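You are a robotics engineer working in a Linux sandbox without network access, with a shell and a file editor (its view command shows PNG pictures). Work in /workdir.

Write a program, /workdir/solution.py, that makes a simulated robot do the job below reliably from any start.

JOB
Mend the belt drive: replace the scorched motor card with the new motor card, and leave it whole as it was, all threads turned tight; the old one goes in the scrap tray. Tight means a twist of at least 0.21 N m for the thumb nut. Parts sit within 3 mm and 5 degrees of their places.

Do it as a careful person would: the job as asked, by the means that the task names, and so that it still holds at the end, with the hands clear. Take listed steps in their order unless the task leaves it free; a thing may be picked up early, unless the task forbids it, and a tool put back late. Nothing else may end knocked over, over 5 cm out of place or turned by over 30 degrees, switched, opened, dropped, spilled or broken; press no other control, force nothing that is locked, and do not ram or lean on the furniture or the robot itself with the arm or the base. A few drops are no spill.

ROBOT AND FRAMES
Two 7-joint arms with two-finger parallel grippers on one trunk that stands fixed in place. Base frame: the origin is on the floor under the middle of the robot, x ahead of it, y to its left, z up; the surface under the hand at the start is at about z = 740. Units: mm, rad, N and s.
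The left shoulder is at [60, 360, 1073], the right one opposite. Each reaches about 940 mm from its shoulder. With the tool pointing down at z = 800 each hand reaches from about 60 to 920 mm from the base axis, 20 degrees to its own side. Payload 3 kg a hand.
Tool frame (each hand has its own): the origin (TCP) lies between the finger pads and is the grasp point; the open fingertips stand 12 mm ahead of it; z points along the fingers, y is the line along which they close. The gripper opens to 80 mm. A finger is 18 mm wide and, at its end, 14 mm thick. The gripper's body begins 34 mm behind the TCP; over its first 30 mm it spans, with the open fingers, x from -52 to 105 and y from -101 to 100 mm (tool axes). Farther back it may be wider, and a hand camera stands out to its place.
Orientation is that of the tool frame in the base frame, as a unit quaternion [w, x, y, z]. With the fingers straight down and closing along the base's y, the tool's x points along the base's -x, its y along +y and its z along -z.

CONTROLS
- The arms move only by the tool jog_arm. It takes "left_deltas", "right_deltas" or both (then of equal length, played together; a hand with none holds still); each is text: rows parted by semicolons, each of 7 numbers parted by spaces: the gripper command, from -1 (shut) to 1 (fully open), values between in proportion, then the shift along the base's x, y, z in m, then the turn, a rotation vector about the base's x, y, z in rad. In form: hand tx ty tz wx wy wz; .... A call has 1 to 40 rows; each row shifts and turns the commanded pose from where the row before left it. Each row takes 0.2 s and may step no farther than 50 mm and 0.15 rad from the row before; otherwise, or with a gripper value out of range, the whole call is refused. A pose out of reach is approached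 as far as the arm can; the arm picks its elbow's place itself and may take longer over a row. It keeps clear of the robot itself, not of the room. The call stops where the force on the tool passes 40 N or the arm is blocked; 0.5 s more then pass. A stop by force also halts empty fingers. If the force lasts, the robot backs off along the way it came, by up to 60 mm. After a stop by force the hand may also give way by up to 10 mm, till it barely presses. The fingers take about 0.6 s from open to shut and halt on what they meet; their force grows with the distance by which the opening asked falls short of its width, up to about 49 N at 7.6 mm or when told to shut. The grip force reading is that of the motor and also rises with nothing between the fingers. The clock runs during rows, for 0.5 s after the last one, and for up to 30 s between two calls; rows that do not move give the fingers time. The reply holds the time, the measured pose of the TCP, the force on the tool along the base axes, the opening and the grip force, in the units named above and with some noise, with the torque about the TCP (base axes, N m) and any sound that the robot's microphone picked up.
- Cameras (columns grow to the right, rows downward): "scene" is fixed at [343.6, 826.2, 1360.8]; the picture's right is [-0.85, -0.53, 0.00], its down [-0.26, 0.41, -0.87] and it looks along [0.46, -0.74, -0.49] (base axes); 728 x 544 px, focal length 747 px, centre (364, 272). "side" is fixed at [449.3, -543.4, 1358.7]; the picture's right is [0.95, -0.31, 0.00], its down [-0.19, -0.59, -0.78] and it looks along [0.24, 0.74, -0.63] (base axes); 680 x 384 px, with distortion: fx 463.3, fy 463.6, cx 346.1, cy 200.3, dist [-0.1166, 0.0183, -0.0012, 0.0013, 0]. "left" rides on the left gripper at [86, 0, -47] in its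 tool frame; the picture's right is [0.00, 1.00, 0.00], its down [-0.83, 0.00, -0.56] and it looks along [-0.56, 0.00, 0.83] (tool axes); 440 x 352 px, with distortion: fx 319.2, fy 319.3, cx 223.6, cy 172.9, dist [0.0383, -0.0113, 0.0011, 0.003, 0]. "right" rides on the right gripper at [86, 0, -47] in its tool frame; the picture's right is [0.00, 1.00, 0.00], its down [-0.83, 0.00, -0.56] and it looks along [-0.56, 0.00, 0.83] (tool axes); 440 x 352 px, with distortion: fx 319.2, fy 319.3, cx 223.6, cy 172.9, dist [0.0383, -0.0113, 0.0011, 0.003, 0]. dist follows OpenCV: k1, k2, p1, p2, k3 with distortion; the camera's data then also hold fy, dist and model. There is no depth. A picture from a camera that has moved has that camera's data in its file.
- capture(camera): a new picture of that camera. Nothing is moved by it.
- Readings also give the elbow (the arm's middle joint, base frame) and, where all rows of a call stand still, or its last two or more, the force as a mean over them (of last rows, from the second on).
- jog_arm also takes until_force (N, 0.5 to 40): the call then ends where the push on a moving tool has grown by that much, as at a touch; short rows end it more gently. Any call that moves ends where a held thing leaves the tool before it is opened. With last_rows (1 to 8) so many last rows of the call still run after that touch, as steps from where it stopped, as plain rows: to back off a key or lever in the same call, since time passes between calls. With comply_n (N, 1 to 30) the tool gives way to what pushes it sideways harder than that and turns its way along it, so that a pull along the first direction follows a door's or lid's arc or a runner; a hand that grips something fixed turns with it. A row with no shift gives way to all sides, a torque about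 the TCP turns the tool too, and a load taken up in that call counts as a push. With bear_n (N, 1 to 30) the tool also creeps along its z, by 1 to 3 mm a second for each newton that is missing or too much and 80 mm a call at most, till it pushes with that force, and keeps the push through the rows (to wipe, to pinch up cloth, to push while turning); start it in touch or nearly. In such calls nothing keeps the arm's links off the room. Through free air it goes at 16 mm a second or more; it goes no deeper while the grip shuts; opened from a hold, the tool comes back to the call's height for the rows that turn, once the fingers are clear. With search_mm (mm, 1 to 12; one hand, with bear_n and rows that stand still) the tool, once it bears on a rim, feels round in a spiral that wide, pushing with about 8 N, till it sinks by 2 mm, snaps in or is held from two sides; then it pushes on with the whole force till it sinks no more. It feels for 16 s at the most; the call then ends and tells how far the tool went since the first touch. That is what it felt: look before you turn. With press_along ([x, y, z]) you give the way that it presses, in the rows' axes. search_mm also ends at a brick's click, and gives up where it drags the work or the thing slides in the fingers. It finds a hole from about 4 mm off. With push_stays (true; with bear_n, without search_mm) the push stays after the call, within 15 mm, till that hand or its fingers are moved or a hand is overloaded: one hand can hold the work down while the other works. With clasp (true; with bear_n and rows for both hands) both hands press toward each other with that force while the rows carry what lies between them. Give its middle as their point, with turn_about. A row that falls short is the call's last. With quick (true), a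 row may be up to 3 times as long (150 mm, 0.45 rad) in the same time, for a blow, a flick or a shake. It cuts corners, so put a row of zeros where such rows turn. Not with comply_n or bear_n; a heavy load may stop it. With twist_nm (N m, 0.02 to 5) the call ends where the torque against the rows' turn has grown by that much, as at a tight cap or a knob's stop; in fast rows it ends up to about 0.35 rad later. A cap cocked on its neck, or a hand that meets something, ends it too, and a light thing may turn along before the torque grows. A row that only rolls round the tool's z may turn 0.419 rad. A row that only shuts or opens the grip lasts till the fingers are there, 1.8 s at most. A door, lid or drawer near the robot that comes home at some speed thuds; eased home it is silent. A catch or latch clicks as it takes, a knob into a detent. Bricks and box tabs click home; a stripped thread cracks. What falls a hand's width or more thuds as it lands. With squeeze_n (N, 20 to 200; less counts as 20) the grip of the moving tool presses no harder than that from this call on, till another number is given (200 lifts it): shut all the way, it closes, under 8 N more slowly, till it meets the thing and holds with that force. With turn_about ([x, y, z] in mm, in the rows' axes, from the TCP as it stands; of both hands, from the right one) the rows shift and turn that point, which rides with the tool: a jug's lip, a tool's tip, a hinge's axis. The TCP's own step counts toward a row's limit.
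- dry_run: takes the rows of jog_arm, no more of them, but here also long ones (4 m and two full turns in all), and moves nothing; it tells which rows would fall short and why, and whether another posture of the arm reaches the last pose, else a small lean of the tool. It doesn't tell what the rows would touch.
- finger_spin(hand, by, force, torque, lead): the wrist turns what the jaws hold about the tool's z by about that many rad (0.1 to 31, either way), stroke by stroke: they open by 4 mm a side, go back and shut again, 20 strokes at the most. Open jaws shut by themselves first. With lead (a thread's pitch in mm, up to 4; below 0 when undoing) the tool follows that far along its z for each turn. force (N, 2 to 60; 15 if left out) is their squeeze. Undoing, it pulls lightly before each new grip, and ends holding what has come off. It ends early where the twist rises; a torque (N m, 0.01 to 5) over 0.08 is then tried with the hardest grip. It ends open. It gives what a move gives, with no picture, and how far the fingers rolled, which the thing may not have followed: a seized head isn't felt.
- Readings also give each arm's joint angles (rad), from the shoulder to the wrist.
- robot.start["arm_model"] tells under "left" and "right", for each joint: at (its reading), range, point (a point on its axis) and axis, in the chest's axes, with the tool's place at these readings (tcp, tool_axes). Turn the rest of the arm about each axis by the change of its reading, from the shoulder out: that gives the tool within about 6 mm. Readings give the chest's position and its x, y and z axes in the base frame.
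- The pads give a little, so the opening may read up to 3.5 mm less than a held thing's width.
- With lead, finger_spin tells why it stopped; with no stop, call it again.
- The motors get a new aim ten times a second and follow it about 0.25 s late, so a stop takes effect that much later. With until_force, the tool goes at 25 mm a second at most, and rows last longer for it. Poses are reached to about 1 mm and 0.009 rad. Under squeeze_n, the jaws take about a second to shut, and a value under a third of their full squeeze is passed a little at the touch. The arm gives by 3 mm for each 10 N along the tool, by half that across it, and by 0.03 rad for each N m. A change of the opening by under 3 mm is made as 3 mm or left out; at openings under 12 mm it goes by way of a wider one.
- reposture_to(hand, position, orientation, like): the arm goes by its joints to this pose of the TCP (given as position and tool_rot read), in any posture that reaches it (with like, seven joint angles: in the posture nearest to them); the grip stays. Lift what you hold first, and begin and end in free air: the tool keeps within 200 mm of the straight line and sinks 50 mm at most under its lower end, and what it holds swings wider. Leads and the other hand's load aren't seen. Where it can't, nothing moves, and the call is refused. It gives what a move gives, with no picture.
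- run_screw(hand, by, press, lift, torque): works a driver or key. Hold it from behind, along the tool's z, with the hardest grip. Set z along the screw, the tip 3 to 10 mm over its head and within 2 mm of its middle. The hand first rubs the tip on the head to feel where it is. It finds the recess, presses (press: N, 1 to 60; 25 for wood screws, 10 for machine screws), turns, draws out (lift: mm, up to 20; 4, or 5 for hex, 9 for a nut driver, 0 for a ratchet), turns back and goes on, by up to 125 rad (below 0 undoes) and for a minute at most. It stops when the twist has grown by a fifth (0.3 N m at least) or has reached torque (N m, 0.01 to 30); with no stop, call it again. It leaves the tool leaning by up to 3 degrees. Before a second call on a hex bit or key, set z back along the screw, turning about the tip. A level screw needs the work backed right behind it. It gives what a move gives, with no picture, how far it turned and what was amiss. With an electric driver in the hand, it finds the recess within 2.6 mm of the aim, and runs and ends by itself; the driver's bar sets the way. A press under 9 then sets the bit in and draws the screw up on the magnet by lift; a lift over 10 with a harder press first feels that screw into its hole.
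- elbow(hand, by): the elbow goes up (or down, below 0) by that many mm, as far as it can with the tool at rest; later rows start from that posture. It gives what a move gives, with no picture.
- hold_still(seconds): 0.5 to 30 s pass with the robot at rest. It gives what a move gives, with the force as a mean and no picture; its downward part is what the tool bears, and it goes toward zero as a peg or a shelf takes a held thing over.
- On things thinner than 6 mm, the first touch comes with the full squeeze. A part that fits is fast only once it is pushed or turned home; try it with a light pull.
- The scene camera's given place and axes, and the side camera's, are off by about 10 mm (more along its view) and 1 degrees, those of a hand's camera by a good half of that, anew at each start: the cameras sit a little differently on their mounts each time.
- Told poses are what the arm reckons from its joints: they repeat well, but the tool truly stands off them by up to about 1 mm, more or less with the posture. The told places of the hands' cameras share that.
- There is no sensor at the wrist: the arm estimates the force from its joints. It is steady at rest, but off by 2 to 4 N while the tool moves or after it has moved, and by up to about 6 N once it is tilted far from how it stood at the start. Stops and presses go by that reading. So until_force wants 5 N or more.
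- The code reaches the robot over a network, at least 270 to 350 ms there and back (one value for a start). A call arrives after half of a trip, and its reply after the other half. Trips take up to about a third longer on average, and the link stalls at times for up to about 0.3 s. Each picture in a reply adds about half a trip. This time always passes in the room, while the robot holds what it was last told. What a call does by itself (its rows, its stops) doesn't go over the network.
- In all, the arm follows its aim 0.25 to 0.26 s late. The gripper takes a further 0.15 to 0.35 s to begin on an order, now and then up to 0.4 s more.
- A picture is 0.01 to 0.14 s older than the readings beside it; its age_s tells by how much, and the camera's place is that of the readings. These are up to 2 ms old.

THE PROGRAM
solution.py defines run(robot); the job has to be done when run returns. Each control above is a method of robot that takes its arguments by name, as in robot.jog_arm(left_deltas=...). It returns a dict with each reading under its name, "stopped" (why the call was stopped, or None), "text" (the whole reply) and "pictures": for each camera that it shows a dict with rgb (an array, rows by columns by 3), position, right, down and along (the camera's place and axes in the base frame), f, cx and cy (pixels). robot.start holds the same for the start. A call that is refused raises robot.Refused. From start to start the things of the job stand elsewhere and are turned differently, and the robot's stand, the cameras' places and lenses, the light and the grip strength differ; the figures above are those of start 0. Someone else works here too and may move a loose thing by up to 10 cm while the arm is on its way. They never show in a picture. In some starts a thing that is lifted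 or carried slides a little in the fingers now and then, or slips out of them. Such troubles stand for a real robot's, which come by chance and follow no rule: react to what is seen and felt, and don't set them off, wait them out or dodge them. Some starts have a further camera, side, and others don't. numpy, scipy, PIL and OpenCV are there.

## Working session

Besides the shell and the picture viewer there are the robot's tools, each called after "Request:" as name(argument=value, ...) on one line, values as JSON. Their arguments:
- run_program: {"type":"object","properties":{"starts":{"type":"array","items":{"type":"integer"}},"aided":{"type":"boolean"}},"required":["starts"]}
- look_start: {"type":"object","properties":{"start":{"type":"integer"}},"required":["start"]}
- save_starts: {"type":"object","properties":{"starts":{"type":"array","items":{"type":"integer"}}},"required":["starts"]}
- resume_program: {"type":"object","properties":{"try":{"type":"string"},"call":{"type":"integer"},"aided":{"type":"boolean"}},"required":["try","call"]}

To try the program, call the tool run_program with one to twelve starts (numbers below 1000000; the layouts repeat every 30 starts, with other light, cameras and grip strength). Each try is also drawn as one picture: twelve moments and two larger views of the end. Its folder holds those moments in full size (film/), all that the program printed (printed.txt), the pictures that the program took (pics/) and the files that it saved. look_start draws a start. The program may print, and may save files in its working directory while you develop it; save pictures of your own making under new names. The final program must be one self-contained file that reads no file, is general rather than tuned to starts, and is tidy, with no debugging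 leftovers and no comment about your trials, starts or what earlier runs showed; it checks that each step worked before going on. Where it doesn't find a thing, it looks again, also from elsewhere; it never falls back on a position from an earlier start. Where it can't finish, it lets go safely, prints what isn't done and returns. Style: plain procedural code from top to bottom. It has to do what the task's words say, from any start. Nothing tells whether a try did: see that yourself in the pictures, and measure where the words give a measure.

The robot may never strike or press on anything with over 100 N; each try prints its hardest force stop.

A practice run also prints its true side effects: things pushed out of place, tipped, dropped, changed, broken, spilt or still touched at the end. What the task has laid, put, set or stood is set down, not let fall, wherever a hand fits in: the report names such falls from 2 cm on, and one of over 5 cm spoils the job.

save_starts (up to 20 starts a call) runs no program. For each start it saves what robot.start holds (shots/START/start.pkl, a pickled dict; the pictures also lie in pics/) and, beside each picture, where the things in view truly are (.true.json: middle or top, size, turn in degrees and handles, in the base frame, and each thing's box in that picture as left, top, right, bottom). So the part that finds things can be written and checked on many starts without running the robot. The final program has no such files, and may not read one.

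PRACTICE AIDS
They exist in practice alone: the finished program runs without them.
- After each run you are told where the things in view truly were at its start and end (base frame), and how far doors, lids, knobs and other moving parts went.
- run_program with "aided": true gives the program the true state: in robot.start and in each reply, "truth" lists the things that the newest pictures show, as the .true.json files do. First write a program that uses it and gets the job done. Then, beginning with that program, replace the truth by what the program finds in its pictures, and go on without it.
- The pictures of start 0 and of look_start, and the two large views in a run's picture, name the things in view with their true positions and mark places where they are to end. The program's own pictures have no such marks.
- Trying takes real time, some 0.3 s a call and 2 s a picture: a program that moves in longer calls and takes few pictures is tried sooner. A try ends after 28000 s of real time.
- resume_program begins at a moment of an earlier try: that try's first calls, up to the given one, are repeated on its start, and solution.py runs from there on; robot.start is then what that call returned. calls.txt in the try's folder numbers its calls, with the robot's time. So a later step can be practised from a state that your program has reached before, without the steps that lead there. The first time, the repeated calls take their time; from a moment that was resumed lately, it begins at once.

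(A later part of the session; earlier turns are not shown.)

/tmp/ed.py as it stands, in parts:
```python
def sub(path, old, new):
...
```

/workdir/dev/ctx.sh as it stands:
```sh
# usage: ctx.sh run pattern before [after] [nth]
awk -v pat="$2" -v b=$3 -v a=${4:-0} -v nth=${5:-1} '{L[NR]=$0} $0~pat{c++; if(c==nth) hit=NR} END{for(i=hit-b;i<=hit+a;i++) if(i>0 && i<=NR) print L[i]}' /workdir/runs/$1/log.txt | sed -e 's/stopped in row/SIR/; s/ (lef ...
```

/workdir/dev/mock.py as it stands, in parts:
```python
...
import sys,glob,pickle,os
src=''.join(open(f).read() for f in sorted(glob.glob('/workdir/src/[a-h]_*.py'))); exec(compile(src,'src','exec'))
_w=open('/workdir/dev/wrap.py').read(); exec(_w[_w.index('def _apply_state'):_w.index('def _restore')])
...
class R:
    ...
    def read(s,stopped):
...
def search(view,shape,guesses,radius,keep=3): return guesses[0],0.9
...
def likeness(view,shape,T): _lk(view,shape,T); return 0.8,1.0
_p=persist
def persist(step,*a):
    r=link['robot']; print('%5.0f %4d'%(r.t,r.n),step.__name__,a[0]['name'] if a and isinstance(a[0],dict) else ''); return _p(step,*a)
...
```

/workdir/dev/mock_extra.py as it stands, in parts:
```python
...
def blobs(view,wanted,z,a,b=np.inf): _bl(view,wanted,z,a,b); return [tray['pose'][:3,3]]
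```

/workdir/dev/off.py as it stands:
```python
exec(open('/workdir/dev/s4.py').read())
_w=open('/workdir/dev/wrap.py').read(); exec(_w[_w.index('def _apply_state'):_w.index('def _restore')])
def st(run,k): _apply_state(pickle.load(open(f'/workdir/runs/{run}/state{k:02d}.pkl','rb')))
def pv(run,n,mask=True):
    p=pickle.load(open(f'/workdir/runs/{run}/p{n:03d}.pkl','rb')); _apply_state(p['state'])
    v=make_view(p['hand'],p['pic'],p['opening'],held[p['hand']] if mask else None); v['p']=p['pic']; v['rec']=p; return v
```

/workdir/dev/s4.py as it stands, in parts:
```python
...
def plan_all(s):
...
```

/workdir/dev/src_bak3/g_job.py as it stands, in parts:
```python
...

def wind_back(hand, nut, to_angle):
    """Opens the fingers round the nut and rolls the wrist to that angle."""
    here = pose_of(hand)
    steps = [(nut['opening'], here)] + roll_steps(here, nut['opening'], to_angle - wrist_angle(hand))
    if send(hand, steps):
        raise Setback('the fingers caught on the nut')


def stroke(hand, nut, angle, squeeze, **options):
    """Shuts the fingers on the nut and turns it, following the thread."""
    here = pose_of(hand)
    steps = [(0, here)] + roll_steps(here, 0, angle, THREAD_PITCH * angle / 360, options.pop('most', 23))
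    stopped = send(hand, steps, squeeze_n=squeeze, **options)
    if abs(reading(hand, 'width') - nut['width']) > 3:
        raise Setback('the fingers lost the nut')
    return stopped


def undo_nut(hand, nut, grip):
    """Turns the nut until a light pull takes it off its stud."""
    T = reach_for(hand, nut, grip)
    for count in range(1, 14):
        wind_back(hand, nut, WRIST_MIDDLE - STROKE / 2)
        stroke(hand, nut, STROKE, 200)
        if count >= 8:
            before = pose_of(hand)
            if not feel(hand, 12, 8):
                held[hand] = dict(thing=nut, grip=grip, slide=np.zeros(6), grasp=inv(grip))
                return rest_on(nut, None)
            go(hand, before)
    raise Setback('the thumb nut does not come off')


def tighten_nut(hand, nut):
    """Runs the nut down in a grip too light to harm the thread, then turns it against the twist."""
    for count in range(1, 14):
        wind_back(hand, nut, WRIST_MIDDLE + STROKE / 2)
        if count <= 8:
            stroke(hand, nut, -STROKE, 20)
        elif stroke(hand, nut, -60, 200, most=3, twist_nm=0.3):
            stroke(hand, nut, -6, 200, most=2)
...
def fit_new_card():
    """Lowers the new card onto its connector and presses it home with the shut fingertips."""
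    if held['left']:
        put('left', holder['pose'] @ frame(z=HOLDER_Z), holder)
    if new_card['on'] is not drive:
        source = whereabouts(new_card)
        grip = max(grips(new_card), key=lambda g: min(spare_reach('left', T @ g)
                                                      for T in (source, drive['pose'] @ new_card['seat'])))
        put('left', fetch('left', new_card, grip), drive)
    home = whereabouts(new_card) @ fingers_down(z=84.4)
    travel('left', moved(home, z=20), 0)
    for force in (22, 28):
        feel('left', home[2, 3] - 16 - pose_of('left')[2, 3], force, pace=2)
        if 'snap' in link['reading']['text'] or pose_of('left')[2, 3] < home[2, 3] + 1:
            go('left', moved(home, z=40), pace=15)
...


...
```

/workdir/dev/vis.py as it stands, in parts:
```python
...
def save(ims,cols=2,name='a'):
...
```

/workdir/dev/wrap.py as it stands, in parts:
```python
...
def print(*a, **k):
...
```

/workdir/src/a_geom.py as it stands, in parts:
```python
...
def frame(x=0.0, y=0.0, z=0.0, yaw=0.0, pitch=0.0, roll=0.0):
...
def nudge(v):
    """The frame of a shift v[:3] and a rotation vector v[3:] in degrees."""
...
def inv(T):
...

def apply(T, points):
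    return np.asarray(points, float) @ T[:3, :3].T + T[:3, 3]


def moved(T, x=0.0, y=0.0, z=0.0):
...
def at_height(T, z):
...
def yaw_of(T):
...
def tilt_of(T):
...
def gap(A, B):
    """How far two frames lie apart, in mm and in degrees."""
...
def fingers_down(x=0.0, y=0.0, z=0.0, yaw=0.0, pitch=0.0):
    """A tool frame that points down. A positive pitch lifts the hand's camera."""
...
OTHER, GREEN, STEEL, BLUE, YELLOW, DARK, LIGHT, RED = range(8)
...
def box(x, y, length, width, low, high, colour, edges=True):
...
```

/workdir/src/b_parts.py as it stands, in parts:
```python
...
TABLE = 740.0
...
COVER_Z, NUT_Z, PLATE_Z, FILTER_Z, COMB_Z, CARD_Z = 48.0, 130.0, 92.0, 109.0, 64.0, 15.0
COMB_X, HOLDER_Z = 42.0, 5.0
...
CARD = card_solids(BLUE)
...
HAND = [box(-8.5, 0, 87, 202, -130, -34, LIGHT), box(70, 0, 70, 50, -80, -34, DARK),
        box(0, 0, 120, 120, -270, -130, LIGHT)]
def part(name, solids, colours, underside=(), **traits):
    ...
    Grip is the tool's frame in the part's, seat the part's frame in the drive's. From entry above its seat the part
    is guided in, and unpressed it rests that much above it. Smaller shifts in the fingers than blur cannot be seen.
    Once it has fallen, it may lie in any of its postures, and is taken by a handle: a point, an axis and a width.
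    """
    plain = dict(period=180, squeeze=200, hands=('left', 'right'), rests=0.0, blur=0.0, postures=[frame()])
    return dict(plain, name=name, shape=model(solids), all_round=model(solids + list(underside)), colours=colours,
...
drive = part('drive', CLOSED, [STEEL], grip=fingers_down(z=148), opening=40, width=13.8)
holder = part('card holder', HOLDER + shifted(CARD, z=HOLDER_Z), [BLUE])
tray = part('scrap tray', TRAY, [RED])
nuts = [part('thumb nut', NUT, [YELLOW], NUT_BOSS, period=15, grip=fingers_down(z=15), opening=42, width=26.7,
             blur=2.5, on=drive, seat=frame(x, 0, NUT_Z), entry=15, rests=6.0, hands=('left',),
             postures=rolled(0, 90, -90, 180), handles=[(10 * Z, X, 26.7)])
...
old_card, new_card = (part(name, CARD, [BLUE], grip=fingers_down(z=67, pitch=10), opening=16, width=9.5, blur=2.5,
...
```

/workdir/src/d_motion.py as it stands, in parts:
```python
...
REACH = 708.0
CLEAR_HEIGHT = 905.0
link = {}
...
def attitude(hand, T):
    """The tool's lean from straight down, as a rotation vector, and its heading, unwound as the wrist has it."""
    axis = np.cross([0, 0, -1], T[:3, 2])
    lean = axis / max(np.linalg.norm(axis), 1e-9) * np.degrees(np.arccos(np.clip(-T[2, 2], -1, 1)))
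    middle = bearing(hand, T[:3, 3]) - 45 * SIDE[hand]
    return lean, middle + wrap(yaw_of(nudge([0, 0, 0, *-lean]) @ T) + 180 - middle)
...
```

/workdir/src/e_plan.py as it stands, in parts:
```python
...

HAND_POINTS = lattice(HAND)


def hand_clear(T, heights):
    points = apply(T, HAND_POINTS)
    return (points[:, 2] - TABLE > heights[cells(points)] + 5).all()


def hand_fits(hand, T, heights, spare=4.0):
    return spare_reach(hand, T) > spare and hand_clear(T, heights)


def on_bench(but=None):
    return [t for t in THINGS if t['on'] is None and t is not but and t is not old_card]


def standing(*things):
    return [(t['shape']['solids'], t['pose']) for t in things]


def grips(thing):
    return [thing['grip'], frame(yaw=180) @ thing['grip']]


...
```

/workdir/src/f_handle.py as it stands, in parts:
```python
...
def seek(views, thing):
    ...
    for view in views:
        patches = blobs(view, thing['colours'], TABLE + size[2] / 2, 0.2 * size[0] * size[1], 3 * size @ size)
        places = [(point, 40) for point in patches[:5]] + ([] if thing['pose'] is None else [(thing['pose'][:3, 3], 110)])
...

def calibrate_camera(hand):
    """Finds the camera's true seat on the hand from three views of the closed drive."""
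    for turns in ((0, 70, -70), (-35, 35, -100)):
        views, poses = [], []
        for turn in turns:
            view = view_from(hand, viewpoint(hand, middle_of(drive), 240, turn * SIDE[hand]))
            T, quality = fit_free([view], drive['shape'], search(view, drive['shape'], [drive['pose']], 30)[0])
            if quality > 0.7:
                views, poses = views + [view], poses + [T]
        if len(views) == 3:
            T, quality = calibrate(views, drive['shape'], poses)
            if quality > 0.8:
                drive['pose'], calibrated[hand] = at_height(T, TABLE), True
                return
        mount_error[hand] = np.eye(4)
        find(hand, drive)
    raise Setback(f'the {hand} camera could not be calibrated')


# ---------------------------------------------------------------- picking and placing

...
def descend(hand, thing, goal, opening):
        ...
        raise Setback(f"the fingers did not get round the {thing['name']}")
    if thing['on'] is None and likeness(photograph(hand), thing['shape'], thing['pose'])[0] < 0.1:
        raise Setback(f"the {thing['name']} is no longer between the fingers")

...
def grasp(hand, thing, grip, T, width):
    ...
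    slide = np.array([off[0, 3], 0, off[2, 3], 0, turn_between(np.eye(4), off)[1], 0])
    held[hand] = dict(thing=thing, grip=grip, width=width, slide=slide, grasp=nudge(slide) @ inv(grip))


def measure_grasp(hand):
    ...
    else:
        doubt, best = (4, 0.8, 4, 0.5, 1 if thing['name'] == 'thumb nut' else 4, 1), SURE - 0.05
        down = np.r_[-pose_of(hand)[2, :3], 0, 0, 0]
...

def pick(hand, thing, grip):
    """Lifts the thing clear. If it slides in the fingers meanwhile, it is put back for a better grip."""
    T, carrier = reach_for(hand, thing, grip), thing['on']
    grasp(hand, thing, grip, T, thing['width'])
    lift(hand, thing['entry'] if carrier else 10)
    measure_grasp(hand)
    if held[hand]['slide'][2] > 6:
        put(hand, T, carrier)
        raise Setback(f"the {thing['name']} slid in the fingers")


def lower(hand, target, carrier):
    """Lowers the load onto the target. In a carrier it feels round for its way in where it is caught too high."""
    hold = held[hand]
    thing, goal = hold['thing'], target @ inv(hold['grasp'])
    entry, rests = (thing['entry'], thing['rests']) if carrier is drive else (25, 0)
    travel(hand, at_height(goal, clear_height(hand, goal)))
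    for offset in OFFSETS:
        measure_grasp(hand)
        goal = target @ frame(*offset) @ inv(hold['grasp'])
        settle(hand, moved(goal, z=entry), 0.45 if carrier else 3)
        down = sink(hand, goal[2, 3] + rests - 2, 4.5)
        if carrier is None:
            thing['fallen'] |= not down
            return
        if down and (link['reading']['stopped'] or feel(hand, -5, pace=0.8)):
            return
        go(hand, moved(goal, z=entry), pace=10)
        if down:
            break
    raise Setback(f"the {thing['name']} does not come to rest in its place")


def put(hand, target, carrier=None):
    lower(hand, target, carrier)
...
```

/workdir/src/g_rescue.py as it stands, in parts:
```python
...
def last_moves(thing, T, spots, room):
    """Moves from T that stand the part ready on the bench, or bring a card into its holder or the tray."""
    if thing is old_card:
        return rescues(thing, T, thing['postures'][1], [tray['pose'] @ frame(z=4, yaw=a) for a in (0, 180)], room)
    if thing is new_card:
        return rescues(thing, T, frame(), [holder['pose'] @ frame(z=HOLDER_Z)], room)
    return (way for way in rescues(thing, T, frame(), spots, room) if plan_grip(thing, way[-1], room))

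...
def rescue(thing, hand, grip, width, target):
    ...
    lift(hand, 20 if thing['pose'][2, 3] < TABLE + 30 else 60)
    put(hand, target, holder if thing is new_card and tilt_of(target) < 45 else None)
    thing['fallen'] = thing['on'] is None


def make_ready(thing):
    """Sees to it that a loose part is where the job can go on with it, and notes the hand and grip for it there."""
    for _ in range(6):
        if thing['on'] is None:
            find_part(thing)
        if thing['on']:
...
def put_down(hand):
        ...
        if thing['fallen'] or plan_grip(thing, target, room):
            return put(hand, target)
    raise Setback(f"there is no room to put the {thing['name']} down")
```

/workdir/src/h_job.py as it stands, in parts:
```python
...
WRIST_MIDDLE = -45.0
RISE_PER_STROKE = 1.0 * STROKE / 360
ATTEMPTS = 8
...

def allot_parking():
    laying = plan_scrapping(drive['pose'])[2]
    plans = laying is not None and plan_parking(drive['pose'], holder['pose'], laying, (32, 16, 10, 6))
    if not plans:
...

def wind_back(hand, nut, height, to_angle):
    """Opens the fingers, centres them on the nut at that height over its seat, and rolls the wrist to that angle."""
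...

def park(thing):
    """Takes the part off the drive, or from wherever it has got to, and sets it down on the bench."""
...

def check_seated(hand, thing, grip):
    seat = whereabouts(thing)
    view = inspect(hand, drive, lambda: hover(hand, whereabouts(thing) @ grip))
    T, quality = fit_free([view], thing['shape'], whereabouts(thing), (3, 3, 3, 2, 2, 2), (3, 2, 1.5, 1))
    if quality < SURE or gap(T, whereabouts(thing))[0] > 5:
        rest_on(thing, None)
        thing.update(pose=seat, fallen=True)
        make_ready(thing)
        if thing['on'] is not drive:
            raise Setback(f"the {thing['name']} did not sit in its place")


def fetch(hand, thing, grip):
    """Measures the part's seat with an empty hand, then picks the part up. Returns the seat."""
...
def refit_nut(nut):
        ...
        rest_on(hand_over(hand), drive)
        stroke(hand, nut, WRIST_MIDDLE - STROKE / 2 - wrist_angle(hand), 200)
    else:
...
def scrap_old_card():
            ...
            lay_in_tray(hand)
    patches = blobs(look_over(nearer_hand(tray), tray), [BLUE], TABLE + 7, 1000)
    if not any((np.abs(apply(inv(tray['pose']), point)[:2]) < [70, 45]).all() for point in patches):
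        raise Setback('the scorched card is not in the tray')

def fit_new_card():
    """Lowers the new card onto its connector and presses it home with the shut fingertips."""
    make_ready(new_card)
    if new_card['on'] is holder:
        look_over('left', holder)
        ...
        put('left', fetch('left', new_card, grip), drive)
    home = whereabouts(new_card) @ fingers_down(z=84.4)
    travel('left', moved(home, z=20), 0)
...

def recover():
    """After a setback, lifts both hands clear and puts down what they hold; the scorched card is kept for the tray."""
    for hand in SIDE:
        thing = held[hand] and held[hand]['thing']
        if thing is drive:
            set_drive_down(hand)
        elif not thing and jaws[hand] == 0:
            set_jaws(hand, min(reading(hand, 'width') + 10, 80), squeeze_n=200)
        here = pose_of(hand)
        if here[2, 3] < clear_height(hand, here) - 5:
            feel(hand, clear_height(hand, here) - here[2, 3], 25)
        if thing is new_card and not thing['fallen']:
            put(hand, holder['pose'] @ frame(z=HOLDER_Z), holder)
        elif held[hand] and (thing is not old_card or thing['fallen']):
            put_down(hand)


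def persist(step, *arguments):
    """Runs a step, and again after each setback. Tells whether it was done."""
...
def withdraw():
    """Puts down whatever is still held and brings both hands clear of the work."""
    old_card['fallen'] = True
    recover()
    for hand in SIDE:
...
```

View /workdir/v/a.png

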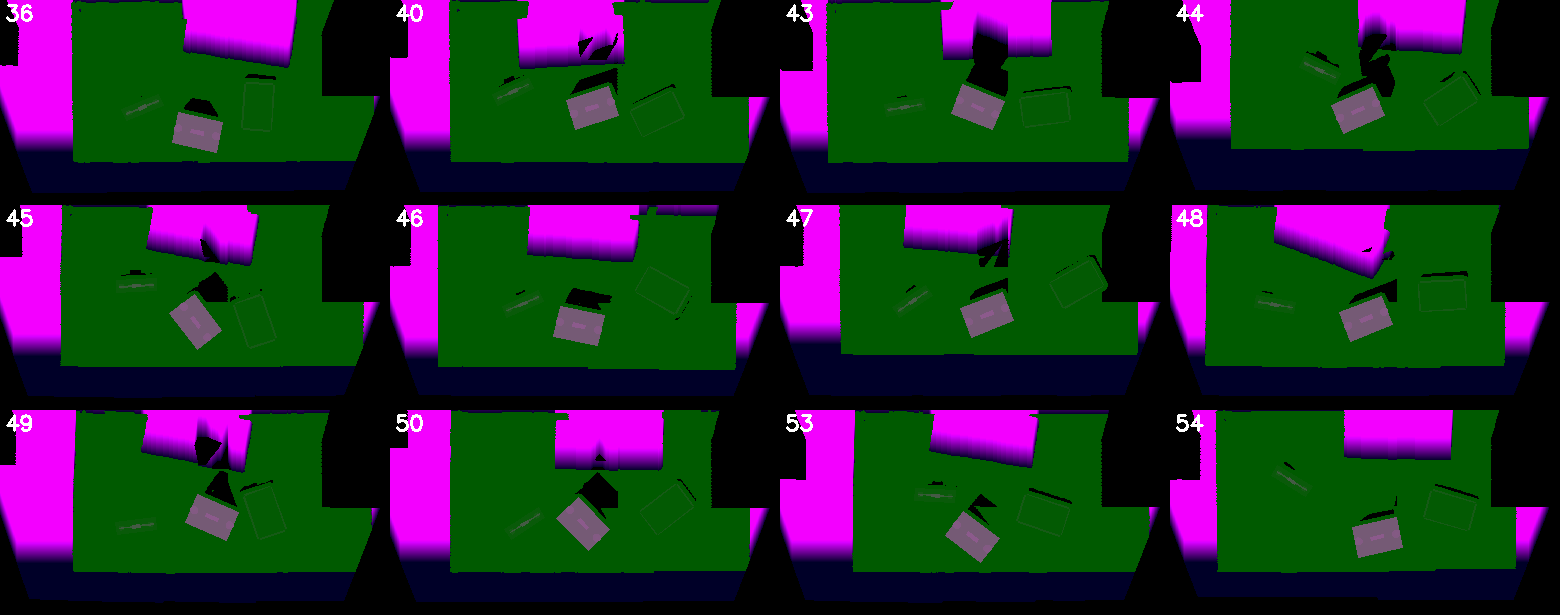

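```bash
cd /workdir; cat /tmp/ed.py; cat > /tmp/e1.py <<'E'
exec(open('/tmp/ed.py').read())
B,C,D,E,F,G,H=['/workdir/src/'+n for n in ('b_parts.py','c_vision.py','d_motion.py','e_plan.py','f_handle.py','g_rescue.py','h_job.py')]
sub(D,"CLEAR_HEIGHT = 905.0","CLEAR_HEIGHT = 910.0")
# forearm
between(E,"HAND_POINTS = lattice(HAND)","def on_bench(",'''HAND_POINTS = lattice(HAND)
FOREARM = np.array(list(product(range(-40, 250, 20), range(-110, 111, 20))))


def above(points, heights):
    return (points[:, 2] - TABLE > heights[cells(points)] + 5).all()


def hand_clear(T, heights):
    return above(apply(T, HAND_POINTS), heights)


def hand_fits(hand, T, heights, spare=4.0):
    """Whether the arm reaches T with the hand, the wrist and the forearm clear of everything."""
    if spare_reach(hand, T) <= spare or not hand_clear(T, heights):
        return False
    behind = T[:3, 3] - 207 * T[:3, 2]
    hinge = unit(np.cross(T[:3, 2], shoulder(hand) - behind))
    wrist = behind + 88 * np.cross(hinge, T[:3, 2])
    return above(wrist - 56 * Z + FOREARM @ [unit(shoulder(hand) - wrist), hinge], heights)


''')
sub('/workdir/src/a_geom.py','''def apply(T, points):''','''def unit(vector):
    return vector / max(np.linalg.norm(vector), 1e-9)


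def apply(T, points):''')
sub(D,'''    axis = np.cross([0, 0, -1], T[:3, 2])
    lean = axis / max(np.linalg.norm(axis), 1e-9) * np.degrees(np.arccos(np.clip(-T[2, 2], -1, 1)))
''','''    lean = unit(np.cross([0, 0, -1], T[:3, 2])) * (180 - tilt_of(T))
''')
# seek and calibration
sub(F,"0.2 * size[0] * size[1], 3 * size @ size)","0.08 * size[0] * size[1], 3 * size @ size)")
between(F,"def calibrate_camera(hand):","# ---------------------------------------------------------------- picking",'''def calibrate_camera(hand):
    """Finds the camera's true seat on the hand from three or more views of the closed drive."""
    shape, views, poses = drive['shape'], [], []
    for turn in (0, 70, -70, -35, 35, -100):
        view = view_from(hand, viewpoint(hand, middle_of(drive), 240, turn * SIDE[hand]))
        guesses = [search(view, shape, [moved(drive['pose'], z=z)], 30)[0] for z in (-12, 0, 12)]
        T, quality = max((fit_free([view], shape, T) for T in guesses), key=lambda fitted: fitted[1])
        if quality > 0.7:
            views, poses = views + [view], poses + [T]
        if len(views) >= 3:
            T, quality = calibrate(views, shape, poses)
            if quality > 0.8:
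                drive['pose'], calibrated[hand] = at_height(T, TABLE), True
                return
            mount_error[hand] = np.eye(4)
    find(hand, drive)
    raise Setback(f'the {hand} camera could not be calibrated')


''')
sub(F,"    if thing['on'] is None and likeness(photograph(hand), thing['shape'], thing['pose'])[0] < 0.1:\n",
      "    if not (thing['on'] or thing['glossy']) and likeness(photograph(hand), thing['shape'], thing['pose'])[0] < 0.1:\n")
sub(F,"doubt, best = (4, 0.8, 4, 0.5, 1 if thing['name'] == 'thumb nut' else 4, 1), SURE - 0.05",
      "doubt, best = (0.2, 0.2, 5, 0.2, 0.2, 0.2) if thing['glossy'] else (4, 0.8, 4, 0.5, 4, 1), SURE - 0.05")
sub(B,"rests=0.0, blur=0.0, postures=[frame()])","rests=0.0, blur=0.0, glossy=False,\n                 postures=[frame()])")
sub(B,"blur=2.5, on=drive, seat=frame(x, 0, NUT_Z)","blur=2.5, glossy=True, on=drive, seat=frame(x, 0, NUT_Z)")
sub(B,"""Smaller shifts in the fingers than blur cannot be seen.
""","""Smaller shifts in the fingers than blur cannot be seen,
    and of a glossy part, which mirrors the bench, only how far it has sunk.
""")
between(F,"def pick(hand, thing, grip):","def put(hand",'''def pick(hand, thing, grip):
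    grasp(hand, thing, grip, reach_for(hand, thing, grip), thing['width'])
    lift(hand, thing['entry'] if thing['on'] else 10)
    measure_grasp(hand)


def lower(hand, target, carrier):
    """Lowers the load onto the target. In the drive it feels round for its way in where it is caught too high."""
    hold = held[hand]
    thing, goal = hold['thing'], target @ inv(hold['grasp'])
    entry, rests = (thing['entry'], thing['rests']) if carrier else (25, 0)
    travel(hand, at_height(goal, clear_height(hand, goal)))
    for offset in OFFSETS:
        measure_grasp(hand)
        goal = target @ frame(*offset) @ inv(hold['grasp'])
        settle(hand, moved(goal, z=entry), 0.45 if carrier else 3)
        down = sink(hand, goal[2, 3] + rests - 2, 4.5)
        if carrier is None:
            thing['fallen'] |= not down
            return
        if down and not link['reading']['stopped']:
            feel(hand, -5, pace=0.8)
        if down and pose_of(hand)[2, 3] > goal[2, 3] + rests - 5:
            return
        go(hand, moved(goal, z=entry), pace=10)
        if down:
            break
    raise Setback(f"the {thing['name']} does not come to rest in its place")


''')
# nuts
between(H,"def wind_back(","def park(thing):",'''def wind_back(hand, nut, to_angle):
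    """Opens the fingers round the nut and rolls the wrist to that angle."""
    here, opening = pose_of(hand), nut['opening']
    if send(hand, [(opening, here)] + roll_steps(here, opening, to_angle - wrist_angle(hand))):
        raise Setback('the fingers caught on the nut')


def stroke(hand, nut, height, angle, squeeze, most=23.0, **options):
    """Centres open fingers on the nut at that height over its seat, shuts them and turns. Tells if it was stopped."""
    start, steps = pose_of(hand), []
    if jaws[hand]:
        middle = moved(whereabouts(nut) @ nut['grip'], z=np.clip(height, 0, nut['rests']))[:3, 3]
        off = middle - start[:3, 3]
        start = fingers_down(*start[:3, 3] + off * (np.abs(off) > 0.8), attitude(hand, start)[1])
        steps = [(jaws[hand], start)]
    stopped = send(hand, steps + [(0, start)] + roll_steps(start, 0, angle, most), squeeze_n=squeeze, **options)
    if abs(reading(hand, 'width') - nut['width']) > 3:
        nut['fallen'] = True
        raise Setback('the fingers lost the nut')
    return bool(stopped)


def undo_nut(hand, nut, grip):
    """Turns the nut until a light pull takes it off its stud."""
    reach_for(hand, nut, grip)
    for count in range(14):
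        wind_back(hand, nut, WRIST_MIDDLE - STROKE / 2)
        stroke(hand, nut, count * STROKE * LEAD, STROKE, 200)
        if count < 7:
            continue
        before = pose_of(hand)
        held[hand] = dict(thing=nut, grip=grip, width=nut['width'], slide=np.zeros(6), grasp=inv(grip))
        rest_on(nut, None)
        if not feel(hand, 12, 8) and pose_of(hand)[2, 3] > before[2, 3] + 10:
            return
        held[hand] = None
        rest_on(nut, drive)
        go(hand, before)
    raise Setback('the thumb nut does not come off')


def twist_tight(hand, nut):
    """Turns the nut in the hardest grip until it resists, and tells whether it then bore a twist that is tight."""
    wind_back(hand, nut, WRIST_MIDDLE + 30)
    for _ in range(2):
        if not stroke(hand, nut, 0, -60, 200, most=3, twist_nm=0.25):
            return False
        stroke(hand, nut, 0, -7, 200, most=2)
        loaded = reading(hand, 'torque')[2]
        set_jaws(hand, nut['opening'])
        if abs(loaded - reading(hand, 'torque')[2]) > 0.26:
            return True
    return False


def tighten_nut(hand, nut):
    """Runs the nut down in a grip too light to harm the thread, then turns it tight."""
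    height = nut['rests']
    for _ in range(16):
        wind_back(hand, nut, WRIST_MIDDLE + STROKE / 2)
        before = wrist_angle(hand)
        stopped = stroke(hand, nut, height, -STROKE, 20, twist_nm=0.6)
        height -= (before - wrist_angle(hand)) * LEAD
        if (stopped or height < 0.4) and twist_tight(hand, nut):
            return
    raise Setback('the thumb nut does not come tight')


''')
sub(H,"RISE_PER_STROKE = 1.0 * STROKE / 360","LEAD = 1 / 360")
sub(H,"stroke(hand, nut, WRIST_MIDDLE - STROKE / 2 - wrist_angle(hand), 200)","stroke(hand, nut, nut['rests'], WRIST_MIDDLE - STROKE / 2 - wrist_angle(hand), 200)")
between(H,"def check_seated(","def fetch(hand",'''def check_seated(hand, thing, grip):
    view = inspect(hand, drive, lambda: hover(hand, whereabouts(thing) @ grip))
    doubt = (0.5, 0.5, 4, 0.5, 0.5, 0.5) if thing['glossy'] else (3, 3, 3, 2, 2, 2)
    T, quality = fit_free([view], thing['shape'], whereabouts(thing), doubt, (3, 2, 1.5, 1))
    if quality < SURE or gap(T, whereabouts(thing))[0] > 4:
        thing['fallen'] = True
        make_ready(thing)
        if thing['on'] is not drive:
            raise Setback(f"the {thing['name']} did not sit in its place")


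''')
sub(G,'''    for _ in range(6):
        if thing['on'] is None:
''','''    if thing['on'] and thing['fallen']:
        look_over(nearer_hand(drive), drive)
        thing['pose'] = whereabouts(thing)
        rest_on(thing, None)
    for _ in range(6):
        if thing['on'] is None:
''')
sub(H,'''    patches = blobs(look_over(nearer_hand(tray), tray), [BLUE], TABLE + 7, 1000)
    if not any((np.abs(apply(inv(tray['pose']), point)[:2]) < [70, 45]).all() for point in patches):
        raise''','''    view = look_over(nearer_hand(tray), tray)
    uv = pixels(view, apply(inv(camera(view)) @ tray['pose'], lattice([box(0, 0, 170, 100, 7, 7, RED)], 5)))
    column, row = np.round(uv[open_to_view(view, uv)]).astype(int).T
    if np.mean(view['colours'][row, column] != RED) < 0.2:
        raise''')
sub(H,'''def allot_parking():
''','''def allot_parking():
    chart(view_from(*SURVEY[-1]), (drive, holder, tray))
''')
between(H,"    make_ready(new_card)\n    if new_card['on'] is holder:","    home = whereabouts(new_card) @ fingers_down(z=84.4)",'''    if held['left']:
        look_over('left', drive)
        put('left', drive['pose'] @ new_card['seat'], drive)
    make_ready(new_card)
    if new_card['on'] is holder:
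        look_over('left', holder)
        if not card_within_reach(holder['pose'], surroundings(holder)[0], 0):
            fetch_holder()
        ends = whereabouts(new_card), drive['pose'] @ new_card['seat']
        grip = max(grips(new_card), key=lambda g: min(spare_reach('left', T @ g) for T in ends))
        put('left', fetch('left', new_card, grip), drive)
''')
between(H,"def recover():","def persist(",'''def recover():
    """After a setback, lifts both hands clear and puts down what they hold. A card is kept for another try."""
    for hand in SIDE:
        thing = held[hand] and held[hand]['thing']
        if thing is drive:
            set_drive_down(hand)
        elif not thing and jaws[hand] == 0:
            set_jaws(hand, min(reading(hand, 'width') + 10, 80), squeeze_n=200)
        here = pose_of(hand)
        if here[2, 3] < clear_height(hand, here) - 5:
            feel(hand, clear_height(hand, here) - here[2, 3], 25)
        if abs(wrist_angle(hand) - WRIST_MIDDLE) > 130:
            send(hand, roll_steps(pose_of(hand), jaws[hand], 60 * np.sign(WRIST_MIDDLE - wrist_angle(hand))))
        if held[hand] and (thing['fallen'] or thing['shape']['solids'] is not CARD):
            put_down(hand)


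''')
sub(H,"    old_card['fallen'] = True\n    recover()","    old_card['fallen'] = new_card['fallen'] = True\n    recover()")
sub(G,'''    if thing is new_card:
        return rescues(thing, T, frame(), [holder['pose'] @ frame(z=HOLDER_Z)], room)
''','')
sub(G,"stand the part ready on the bench, or bring a card into its holder or the tray.","stand the part ready on the bench, or bring the scorched card into the tray.")
sub(G,'''    put(hand, target, holder if thing is new_card and tilt_of(target) < 45 else None)
    thing['fallen'] = thing['on'] is None
''','''    put(hand, target)
''')
E
python /tmp/e1.py; sh dev/build.sh; python dev/mock.py 014_start37 dev/mock_extra.py | grep -v "\-1000" | tail -5; cat dev/t4.py
```

```text
def sub(path, old, new):
    s = open(path).read()
    assert s.count(old) == 1, (path, old, s.count(old))
    open(path, 'w').write(s.replace(old, new))
def between(path, a, b, new):
    s = open(path).read()
    i = s.index(a); j = s.index(b, i) if b else len(s)
    open(path, 'w').write(s[:i] + new + s[j:])
Setback: the new card does not come to rest in its place.
Setback: the new card does not come to rest in its place.
Setback: the new card does not come to rest in its place.
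Setback: the new card does not come to rest in its place.
  731  234 withdraw 
exec(open('/workdir/dev/t2.py').read())
rng=np.random.default_rng(int(sys.argv[2]) if len(sys.argv)>2 else 0)
run=sys.argv[1]
def tl(h,P): l,y=attitude(h,P); return 'lean %.0f(%s) hd %.0f z %.0f'%(np.linalg.norm(l),'up' if P[2,0]>0 else 'low',y,P[2,3])
for thing,k,post in [(nuts[0],18,frame(roll=180)),(nuts[1],18,frame(roll=90)),(combs[0],13,frame(roll=180)),(combs[1],13,frame(pitch=90)),(air_filter,16,frame(roll=90)),(old_card,11,frame(roll=86)),(new_card,12,frame(roll=-86))]:
    st(run,k); rest_on(thing,None); thing['barred']=[]
    room=surroundings(thing); free=(grown(~bare,12)==0)&(grown(room[0],4)==0)
    for _ in range(500):
        xy=drive['pose'][:2,3]+rng.uniform([-60,-450],[150,300]); T=laid_at(thing['all_round'],frame(yaw=rng.uniform(0,360))@post,*xy,TABLE)
        if free[footprint(thing['shape']['solids'],T)].all(): break
    thing['pose']=T; print(thing['name'],sh(T),'rel drive',apply(inv(drive['pose']),T[:3,3]).round())
    for i in range(4):
        t0=time.time()
        if plan_grip(thing,thing['pose'],room): print('    grip ok'); break
        way=plan_rescue(thing,room)
        if not way: print('    NO PLAN %.1fs'%(time.time()-t0),len(pinches(thing,thing['pose'],room))); break
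        h,g,w,tg,fin=way
        print('    ',h,w,'pick',tl(h,thing['pose']@g),'| lay',tl(h,tg@g),sh(tg),'-> %s %.1fs'%(sh(fin),time.time()-t0))
        thing['pose']=fin
        if thing is old_card or (thing is new_card and tilt_of(fin)<10): breakTraceback (most recent call last):
  File "/workdir/dev/mock.py", line 52, in <module>
    r=R(); run(r); print('end',r.t,r.n)
           ~~~^^^
  File "src", line 1869, in run
  File "/workdir/dev/mock.py", line 50, in persist
    r=link['robot']; print('%5.0f %4d'%(r.t,r.n),step.__name__,a[0]['name'] if a and isinstance(a[0],dict) else ''); return _p(step,*a)
                                                                                                                            ~~^^^^^^^^^
  File "src", line 1841, in persist
  File "src", line 1851, in withdraw
  File "src", line 1832, in recover
  File "src", line 1510, in put_down
  File "src", line 1413, in vacancies
TypeError: 'NoneType' object is not subscriptable
```

```bash
cd /workdir; cat dev/mock.py dev/mock_extra.py | cut -c1-260
```

```text
# kinematic mock: catches Python errors in the flow
import sys,glob,pickle,os
src=''.join(open(f).read() for f in sorted(glob.glob('/workdir/src/[a-h]_*.py'))); exec(compile(src,'src','exec'))
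_w=open('/workdir/dev/wrap.py').read(); exec(_w[_w.index('def _apply_state'):_w.index('def _restore')])
run_name=sys.argv[1] if len(sys.argv)>1 else '014_start0'
PIC=pickle.load(open(f'/workdir/runs/{run_name}/p001.pkl','rb'))['pic']
class R:
    class Refused(Exception): pass
    def __init__(s):
        s.T={h:idle_pose(h) for h in SIDE}; s.w={h:80 for h in SIDE}; s.j={h:0.0 for h in SIDE}; s.t=0; s.n=0; s.start=s.read(None)
    def read(s,stopped):
        r=dict(stopped=stopped,text='snap',time_s=s.t)
        for h,T in s.T.items():
            x,y,z,w=Rotation.from_matrix(T[:3,:3]).as_quat()
            r.update({h+'_position':list(T[:3,3]),h+'_tool_rot':[w,x,y,z],h+'_width':s.w[h],h+'_joint angles':[0]*6+[np.radians(s.j[h])],h+'_ft_force':[0,0,0],h+'_torque':[0,0,0],h+'_finger_force':30})
        return r
    def jog_arm(s,**k):
        h='left' if 'left_deltas' in k else 'right'; rows=[list(map(float,r.split())) for r in k[h+'_deltas'].split(';')]; assert len(rows)<=40
        s.n+=1; s.t+=0.9
        for g,*d in rows:
            d=np.array(d); assert np.linalg.norm(d[:3])<=.0501 and abs(g)<=1,(d,g)
            roll=abs(d[3:]@s.T[h][:3,2])/max(np.linalg.norm(d[3:]),1e-9)>.999
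            assert np.linalg.norm(d[3:])<=(.419 if roll else .1501),d
            s.T[h]=moved(turned(s.T[h],np.degrees(d[3:])),*d[:3]*1000); s.j[h]+=np.degrees(d[5]); s.t+=.2
            if spare_reach(h,s.T[h])<0 and not roll: print('   out of reach',h,s.T[h][:3,3].round(),round(spare_reach(h,s.T[h])),sys._getframe(3).f_code.co_name)
            w=(g+1)*40
            if w<1 and s.w[h]>(held[h]['thing']['width'] if held[h] else -1)+.01:
                f=sys._getframe(); w=0
                while f:
                    if f.f_code.co_name in('grasp','stroke'): w=f.f_locals.get('width') or f.f_locals.get('nut')['width']; break
                    if f.f_code.co_name=='fetch_holder': w=31.5; break
                    f=f.f_back
                s.w[h]=max(w,0) if s.w[h]>w+5 or w else s.w[h]
            elif w>=1: s.w[h]=w
        r=s.read('twist' if 'twist_nm' in k or (k.get('until_force')==6 and sys._getframe(3).f_code.co_name=='lower') else None); r[h+'_torque']=[0,0,0.4*(s.w[h]<30)]; return r
    def capture(s,camera):
        C=s.T[camera]@MOUNT; s.t+=.5
        return dict(pictures={camera:dict(PIC,right=C[:3,0],down=C[:3,1],along=C[:3,2],position=C[:3,3])})
    def hold_still(s,seconds): s.t+=seconds+.4; return s.read(None)
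def survey():
    _apply_state(pickle.load(open(f'/workdir/runs/{run_name}/state01.pkl','rb'))); calibrated.update(left=True,right=True)
def search(view,shape,guesses,radius,keep=3): return guesses[0],0.9
_fit=fit
def fit(views,shape,place,sigma,reaches=(1,),x=None):
    _fit(views,shape,place,sigma,reaches[-1:],x); return (np.zeros(len(sigma)) if x is None else x),0.9
_lk=likeness
def likeness(view,shape,T): _lk(view,shape,T); return 0.8,1.0
_p=persist
def persist(step,*a):
    r=link['robot']; print('%5.0f %4d'%(r.t,r.n),step.__name__,a[0]['name'] if a and isinstance(a[0],dict) else ''); return _p(step,*a)
if len(sys.argv)>2: exec(open(sys.argv[2]).read())
r=R(); run(r); print('end',r.t,r.n)
_bl=blobs
def blobs(view,wanted,z,a,b=np.inf): _bl(view,wanted,z,a,b); return [tray['pose'][:3,3]]
```

```bash
cd /workdir; cat > /tmp/e2.py <<'E'
exec(open('/tmp/ed.py').read())
B,C,D,E,F,G,H=['/workdir/src/'+n for n in ('b_parts.py','c_vision.py','d_motion.py','e_plan.py','f_handle.py','g_rescue.py','h_job.py')]
sub(H,"pose_of(hand)[2, 3] > before[2, 3] + 10:","pose_of(hand)[2, 3] > before[2, 3] + 8:")
sub(F,"""    held[hand] = dict(thing=thing, grip=grip, width=width, slide=slide, grasp=nudge(slide) @ inv(grip))
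""","""    held[hand] = dict(thing=thing, grip=grip, width=width, slide=slide, grasp=nudge(slide) @ inv(grip))
    thing['pose'] = T
""")
sub('/workdir/dev/mock.py',"        s.n+=1; s.t+=0.9\n","        s.n+=1; s.t+=0.9\n        if k.get('until_force')==6 and sys._getframe(3).f_code.co_name=='lower': return s.read('force')\n")
E
python /tmp/e2.py; echo "def chart(view,things): pass" > dev/mock_extra.py; sh dev/build.sh; python dev/mock.py 014_start37 dev/mock_extra.py | grep -v "\-1000" | tail -5
cat > dev/t5.py <<'E'
# feasibility of the bench plan on all saved maps
exec(open('/workdir/dev/off.py').read())
import glob
runs=sorted(set(p.split('/')[-2] for p in glob.glob('/workdir/runs/0[12]*/state01.pkl')),reverse=True); seen=set(); ims=[]
k,n=int(sys.argv[1]),0
for run in runs:
    s=int(run.split('start')[1])%30
    if s in seen: continue
    seen.add(s); n+=1
    if n%2!=k: continue
    st(run,1); ims.append(plan_all(run))
save(ims,3); import shutil; shutil.copy('/workdir/v/a.png',f'/workdir/v/b{k}.png')
E
python dev/t5.py 0 > /tmp/o0 & python dev/t5.py 1 > /tmp/o1; wait; cat /tmp/o0 /tmp/o1
```

```text
Setback: the card holder is not back in its place.
  903  317 return_drive 
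  934  329 withdraw 
Not done: put the card holder back.
end 938.80000000004 331
021_start53 W [624.  40.] -90 via 0 drag 30 20 slant 0 right True lllllrr 3.6s
021_start49 W [624.  40.] -90 via 0 drag 0 None slant 0 right True rllllll 2.8s
021_start47 W [672.  20.] -90 via 0 drag 0 None slant 0 right False llllllr 7.2s
021_start45 W [624.  60.] -90 via 0 drag 40 20 slant 0 right True llllllr 2.7s
021_start43 W [624.  40.] -90 via 0 drag 0 None slant 0 right True llllllr 3.1s
021_start36 W [632.  60.] -90 via 0 drag 0 None slant 0 right True rlllllr 5.6s
017_start59 W [672.  20.] -90 via 0 drag 120 55 slant 0 right True llllrrr 3.4s
017_start41 W [680.  40.] -90 via 0 drag 40 20 slant 0 right False llllllr 4.8s
017_start35 W [624.  40.] -90 via 0 drag 0 None slant 0 left True rllllll 2.8s
017_start32 W [624.  40.] -90 via 0 drag 50 20 slant 0 right True llllllr 3.0s
021_start54 W [632.  40.] -90 via 0 drag 70 30 slant 0 right True llllllr 2.8s
021_start50 W [624.  40.] -90 via 0 drag 0 None slant 0 right True llllllr 2.8s
021_start48 W [624.  40.] -90 via 0 drag 0 None slant 0 right True lllllll 2.2s
021_start46 W [624.  40.] -90 via 0 drag 0 None slant 0 right True lllllll 3.1s
021_start44 W [672.  20.] -90 via 0 drag 80 30 slant 0 right False llllllr 3.9s
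021_start40 W [624.  40.] -90 via 0 drag 30 20 slant 0 right True lllllll 3.0s
020_start0 W [632. 100.] -90 via 0 drag 0 None slant 0 left True lllllrl 2.3s
017_start52 W [680. 220.] -90 via 0 drag 130 50 slant 8 left False lllllrl 18.2s
017_start37 W [632.  20.] -90 via 0 drag 110 30 slant 0 right True llllllr 3.8s
017_start34 W [624.  40.] -90 via 0 drag 0 None slant 0 right True lllllll 3.1s
```

```bash
cd /workdir; cat > dev/t6.py <<'E'
exec(open('/workdir/dev/off.py').read())
for run in ('021_start53','021_start45','017_start59','017_start41','017_start32','021_start54','021_start44','021_start40','017_start52','017_start37'):
    st(run,1); home=holder['pose']; st(run,3); rest_on(new_card,drive)
    a,b=plan_push(home,grown(relief(standing(drive,tray)),10))
    print(run,'%.0f'%gap(home,holder['pose'])[0],a is not None and 'push %.0f lean %s'%(gap(a,b)[0]-16,attitude('left',a)[0].round()))
E
python dev/t6.py; python dev/mock.py 014_start37 dev/mock_extra.py | grep -v "\-1000" | tail -14 | head -6
```

```text
021_start53 27 push 27 lean [0. 0. 0.]
021_start45 37 push 37 lean [0. 0. 0.]
017_start59 117 push 88 lean [ -7. -19.  -0.]
017_start41 47 push 47 lean [ -3. -12.  -0.]
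017_start32 48 push 47 lean [ -3. -12.  -0.]
021_start54 69 push 68 lean [-10. -17.  -0.]
021_start44 77 push 77 lean [ -8. -18.  -0.]
021_start40 25 push 25 lean [0. 0. 0.]
017_start52 140 push 119 lean [  9. -18.   0.]
017_start37 106 push 58 lean [0. 0. 0.]
  805  280 refit_nut thumb nut
  871  304 return_holder 
Setback: the card holder is not back in its place.
Setback: the card holder is not back in its place.
Setback: the card holder is not back in its place.
Setback: the card holder is not back in its place.
```

```bash
cd /workdir; cat > dev/t6.py <<'E'
exec(open('/workdir/dev/off.py').read())
run='017_start37'
st(run,1); home=holder['pose']; dh=drive['pose']; st(run,3); rest_on(new_card,drive)
print(home[:2,3],yaw_of(home),holder['pose'][:2,3],drive['pose'][:2,3],dh[:2,3])
_a=above; worst=[]
def above(p,h):
    d=p[:,2]-TABLE-h[cells(p)]
    if len(p)==len(FOREARM): i=d.argmin(); worst.append((round(d[i]),tuple(FOREARM[i]),p[i].round()))
    return True if len(p)==len(FOREARM) else _a(p,h)
a,b=plan_push(home,grown(relief(standing(drive,tray)),10))
print('push %.0f lean %s'%(gap(a,b)[0]-16,attitude('left',a)[0].round()),a[:3,3]); worst.clear()
for T in (a,b): hand_fits('left',T,grown(relief(standing(drive,tray)),10))
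print(worst)
E
python dev/t6.py; sh dev/ctx.sh 017_start37 'STEP 20' 0 10 1 200 | cut -c1-150
```

```text
[908.47 217.43] -72.47721117813988 [802.56 211.09] [633.29  19.27] [695.47 168.33]
push 95 lean [  2. -12.   0.] [752.45 200.61 756.11]
[(-19, (np.int64(-40), np.int64(-110)), array([636., 103., 868.])), (130, (np.int64(-40), np.int64(-110)), array([752., 109., 870.]))]
==== STEP 0 survey  t=0 call=0
#1 l go<travel<travel [399.8, 520.0, 1100.4] y0 l0 e -0.2 0.0 0.4|-0.1 -0.0 -0.0 F -0 -0 -1 Tz 0.03 w 80.2 0.1 j-19 
#2 r go<travel<survey [470.1, -199.7, 1149.9] y0 l0 e 0.1 0.3 -0.1|0.1 -0.1 -0.0 F 1 -0 -1 Tz -0.07 w 80.2 0.1 j20 
#3 PIC 1 right survey
#4 r go<travel<travel [399.7, -520.4, 1100.1] y-0 l0 e -0.3 -0.4 0.1|0.1 -0.1 0.0 F 0 -0 -1 Tz 0.03 w 80.2 0.1 j-13 
#5 l go<travel<survey [469.9, 519.5, 1149.4] y-0 l0 e -0.1 -0.5 -0.6|0.0 0.1 0.0 F -1 1 -2 Tz -0.04 w 80.2 0.0 j-18 
#6 PIC 2 left survey
#7 l go<travel<survey [680.1, 330.2, 1130.6] y0 l15 e 0.1 0.2 0.6|0.1 -0.1 0.1 F -1 -1 -1 Tz -0.03 w 80.2 0.1 j3 
#8 PIC 3 left survey
#9 l go<travel<survey [469.5, 150.2, 1150.6] y0 l0 e -0.5 0.2 0.6|0.1 -0.0 0.1 F 2 1 -2 Tz -0.04 w 80.2 0.0 j24 
```

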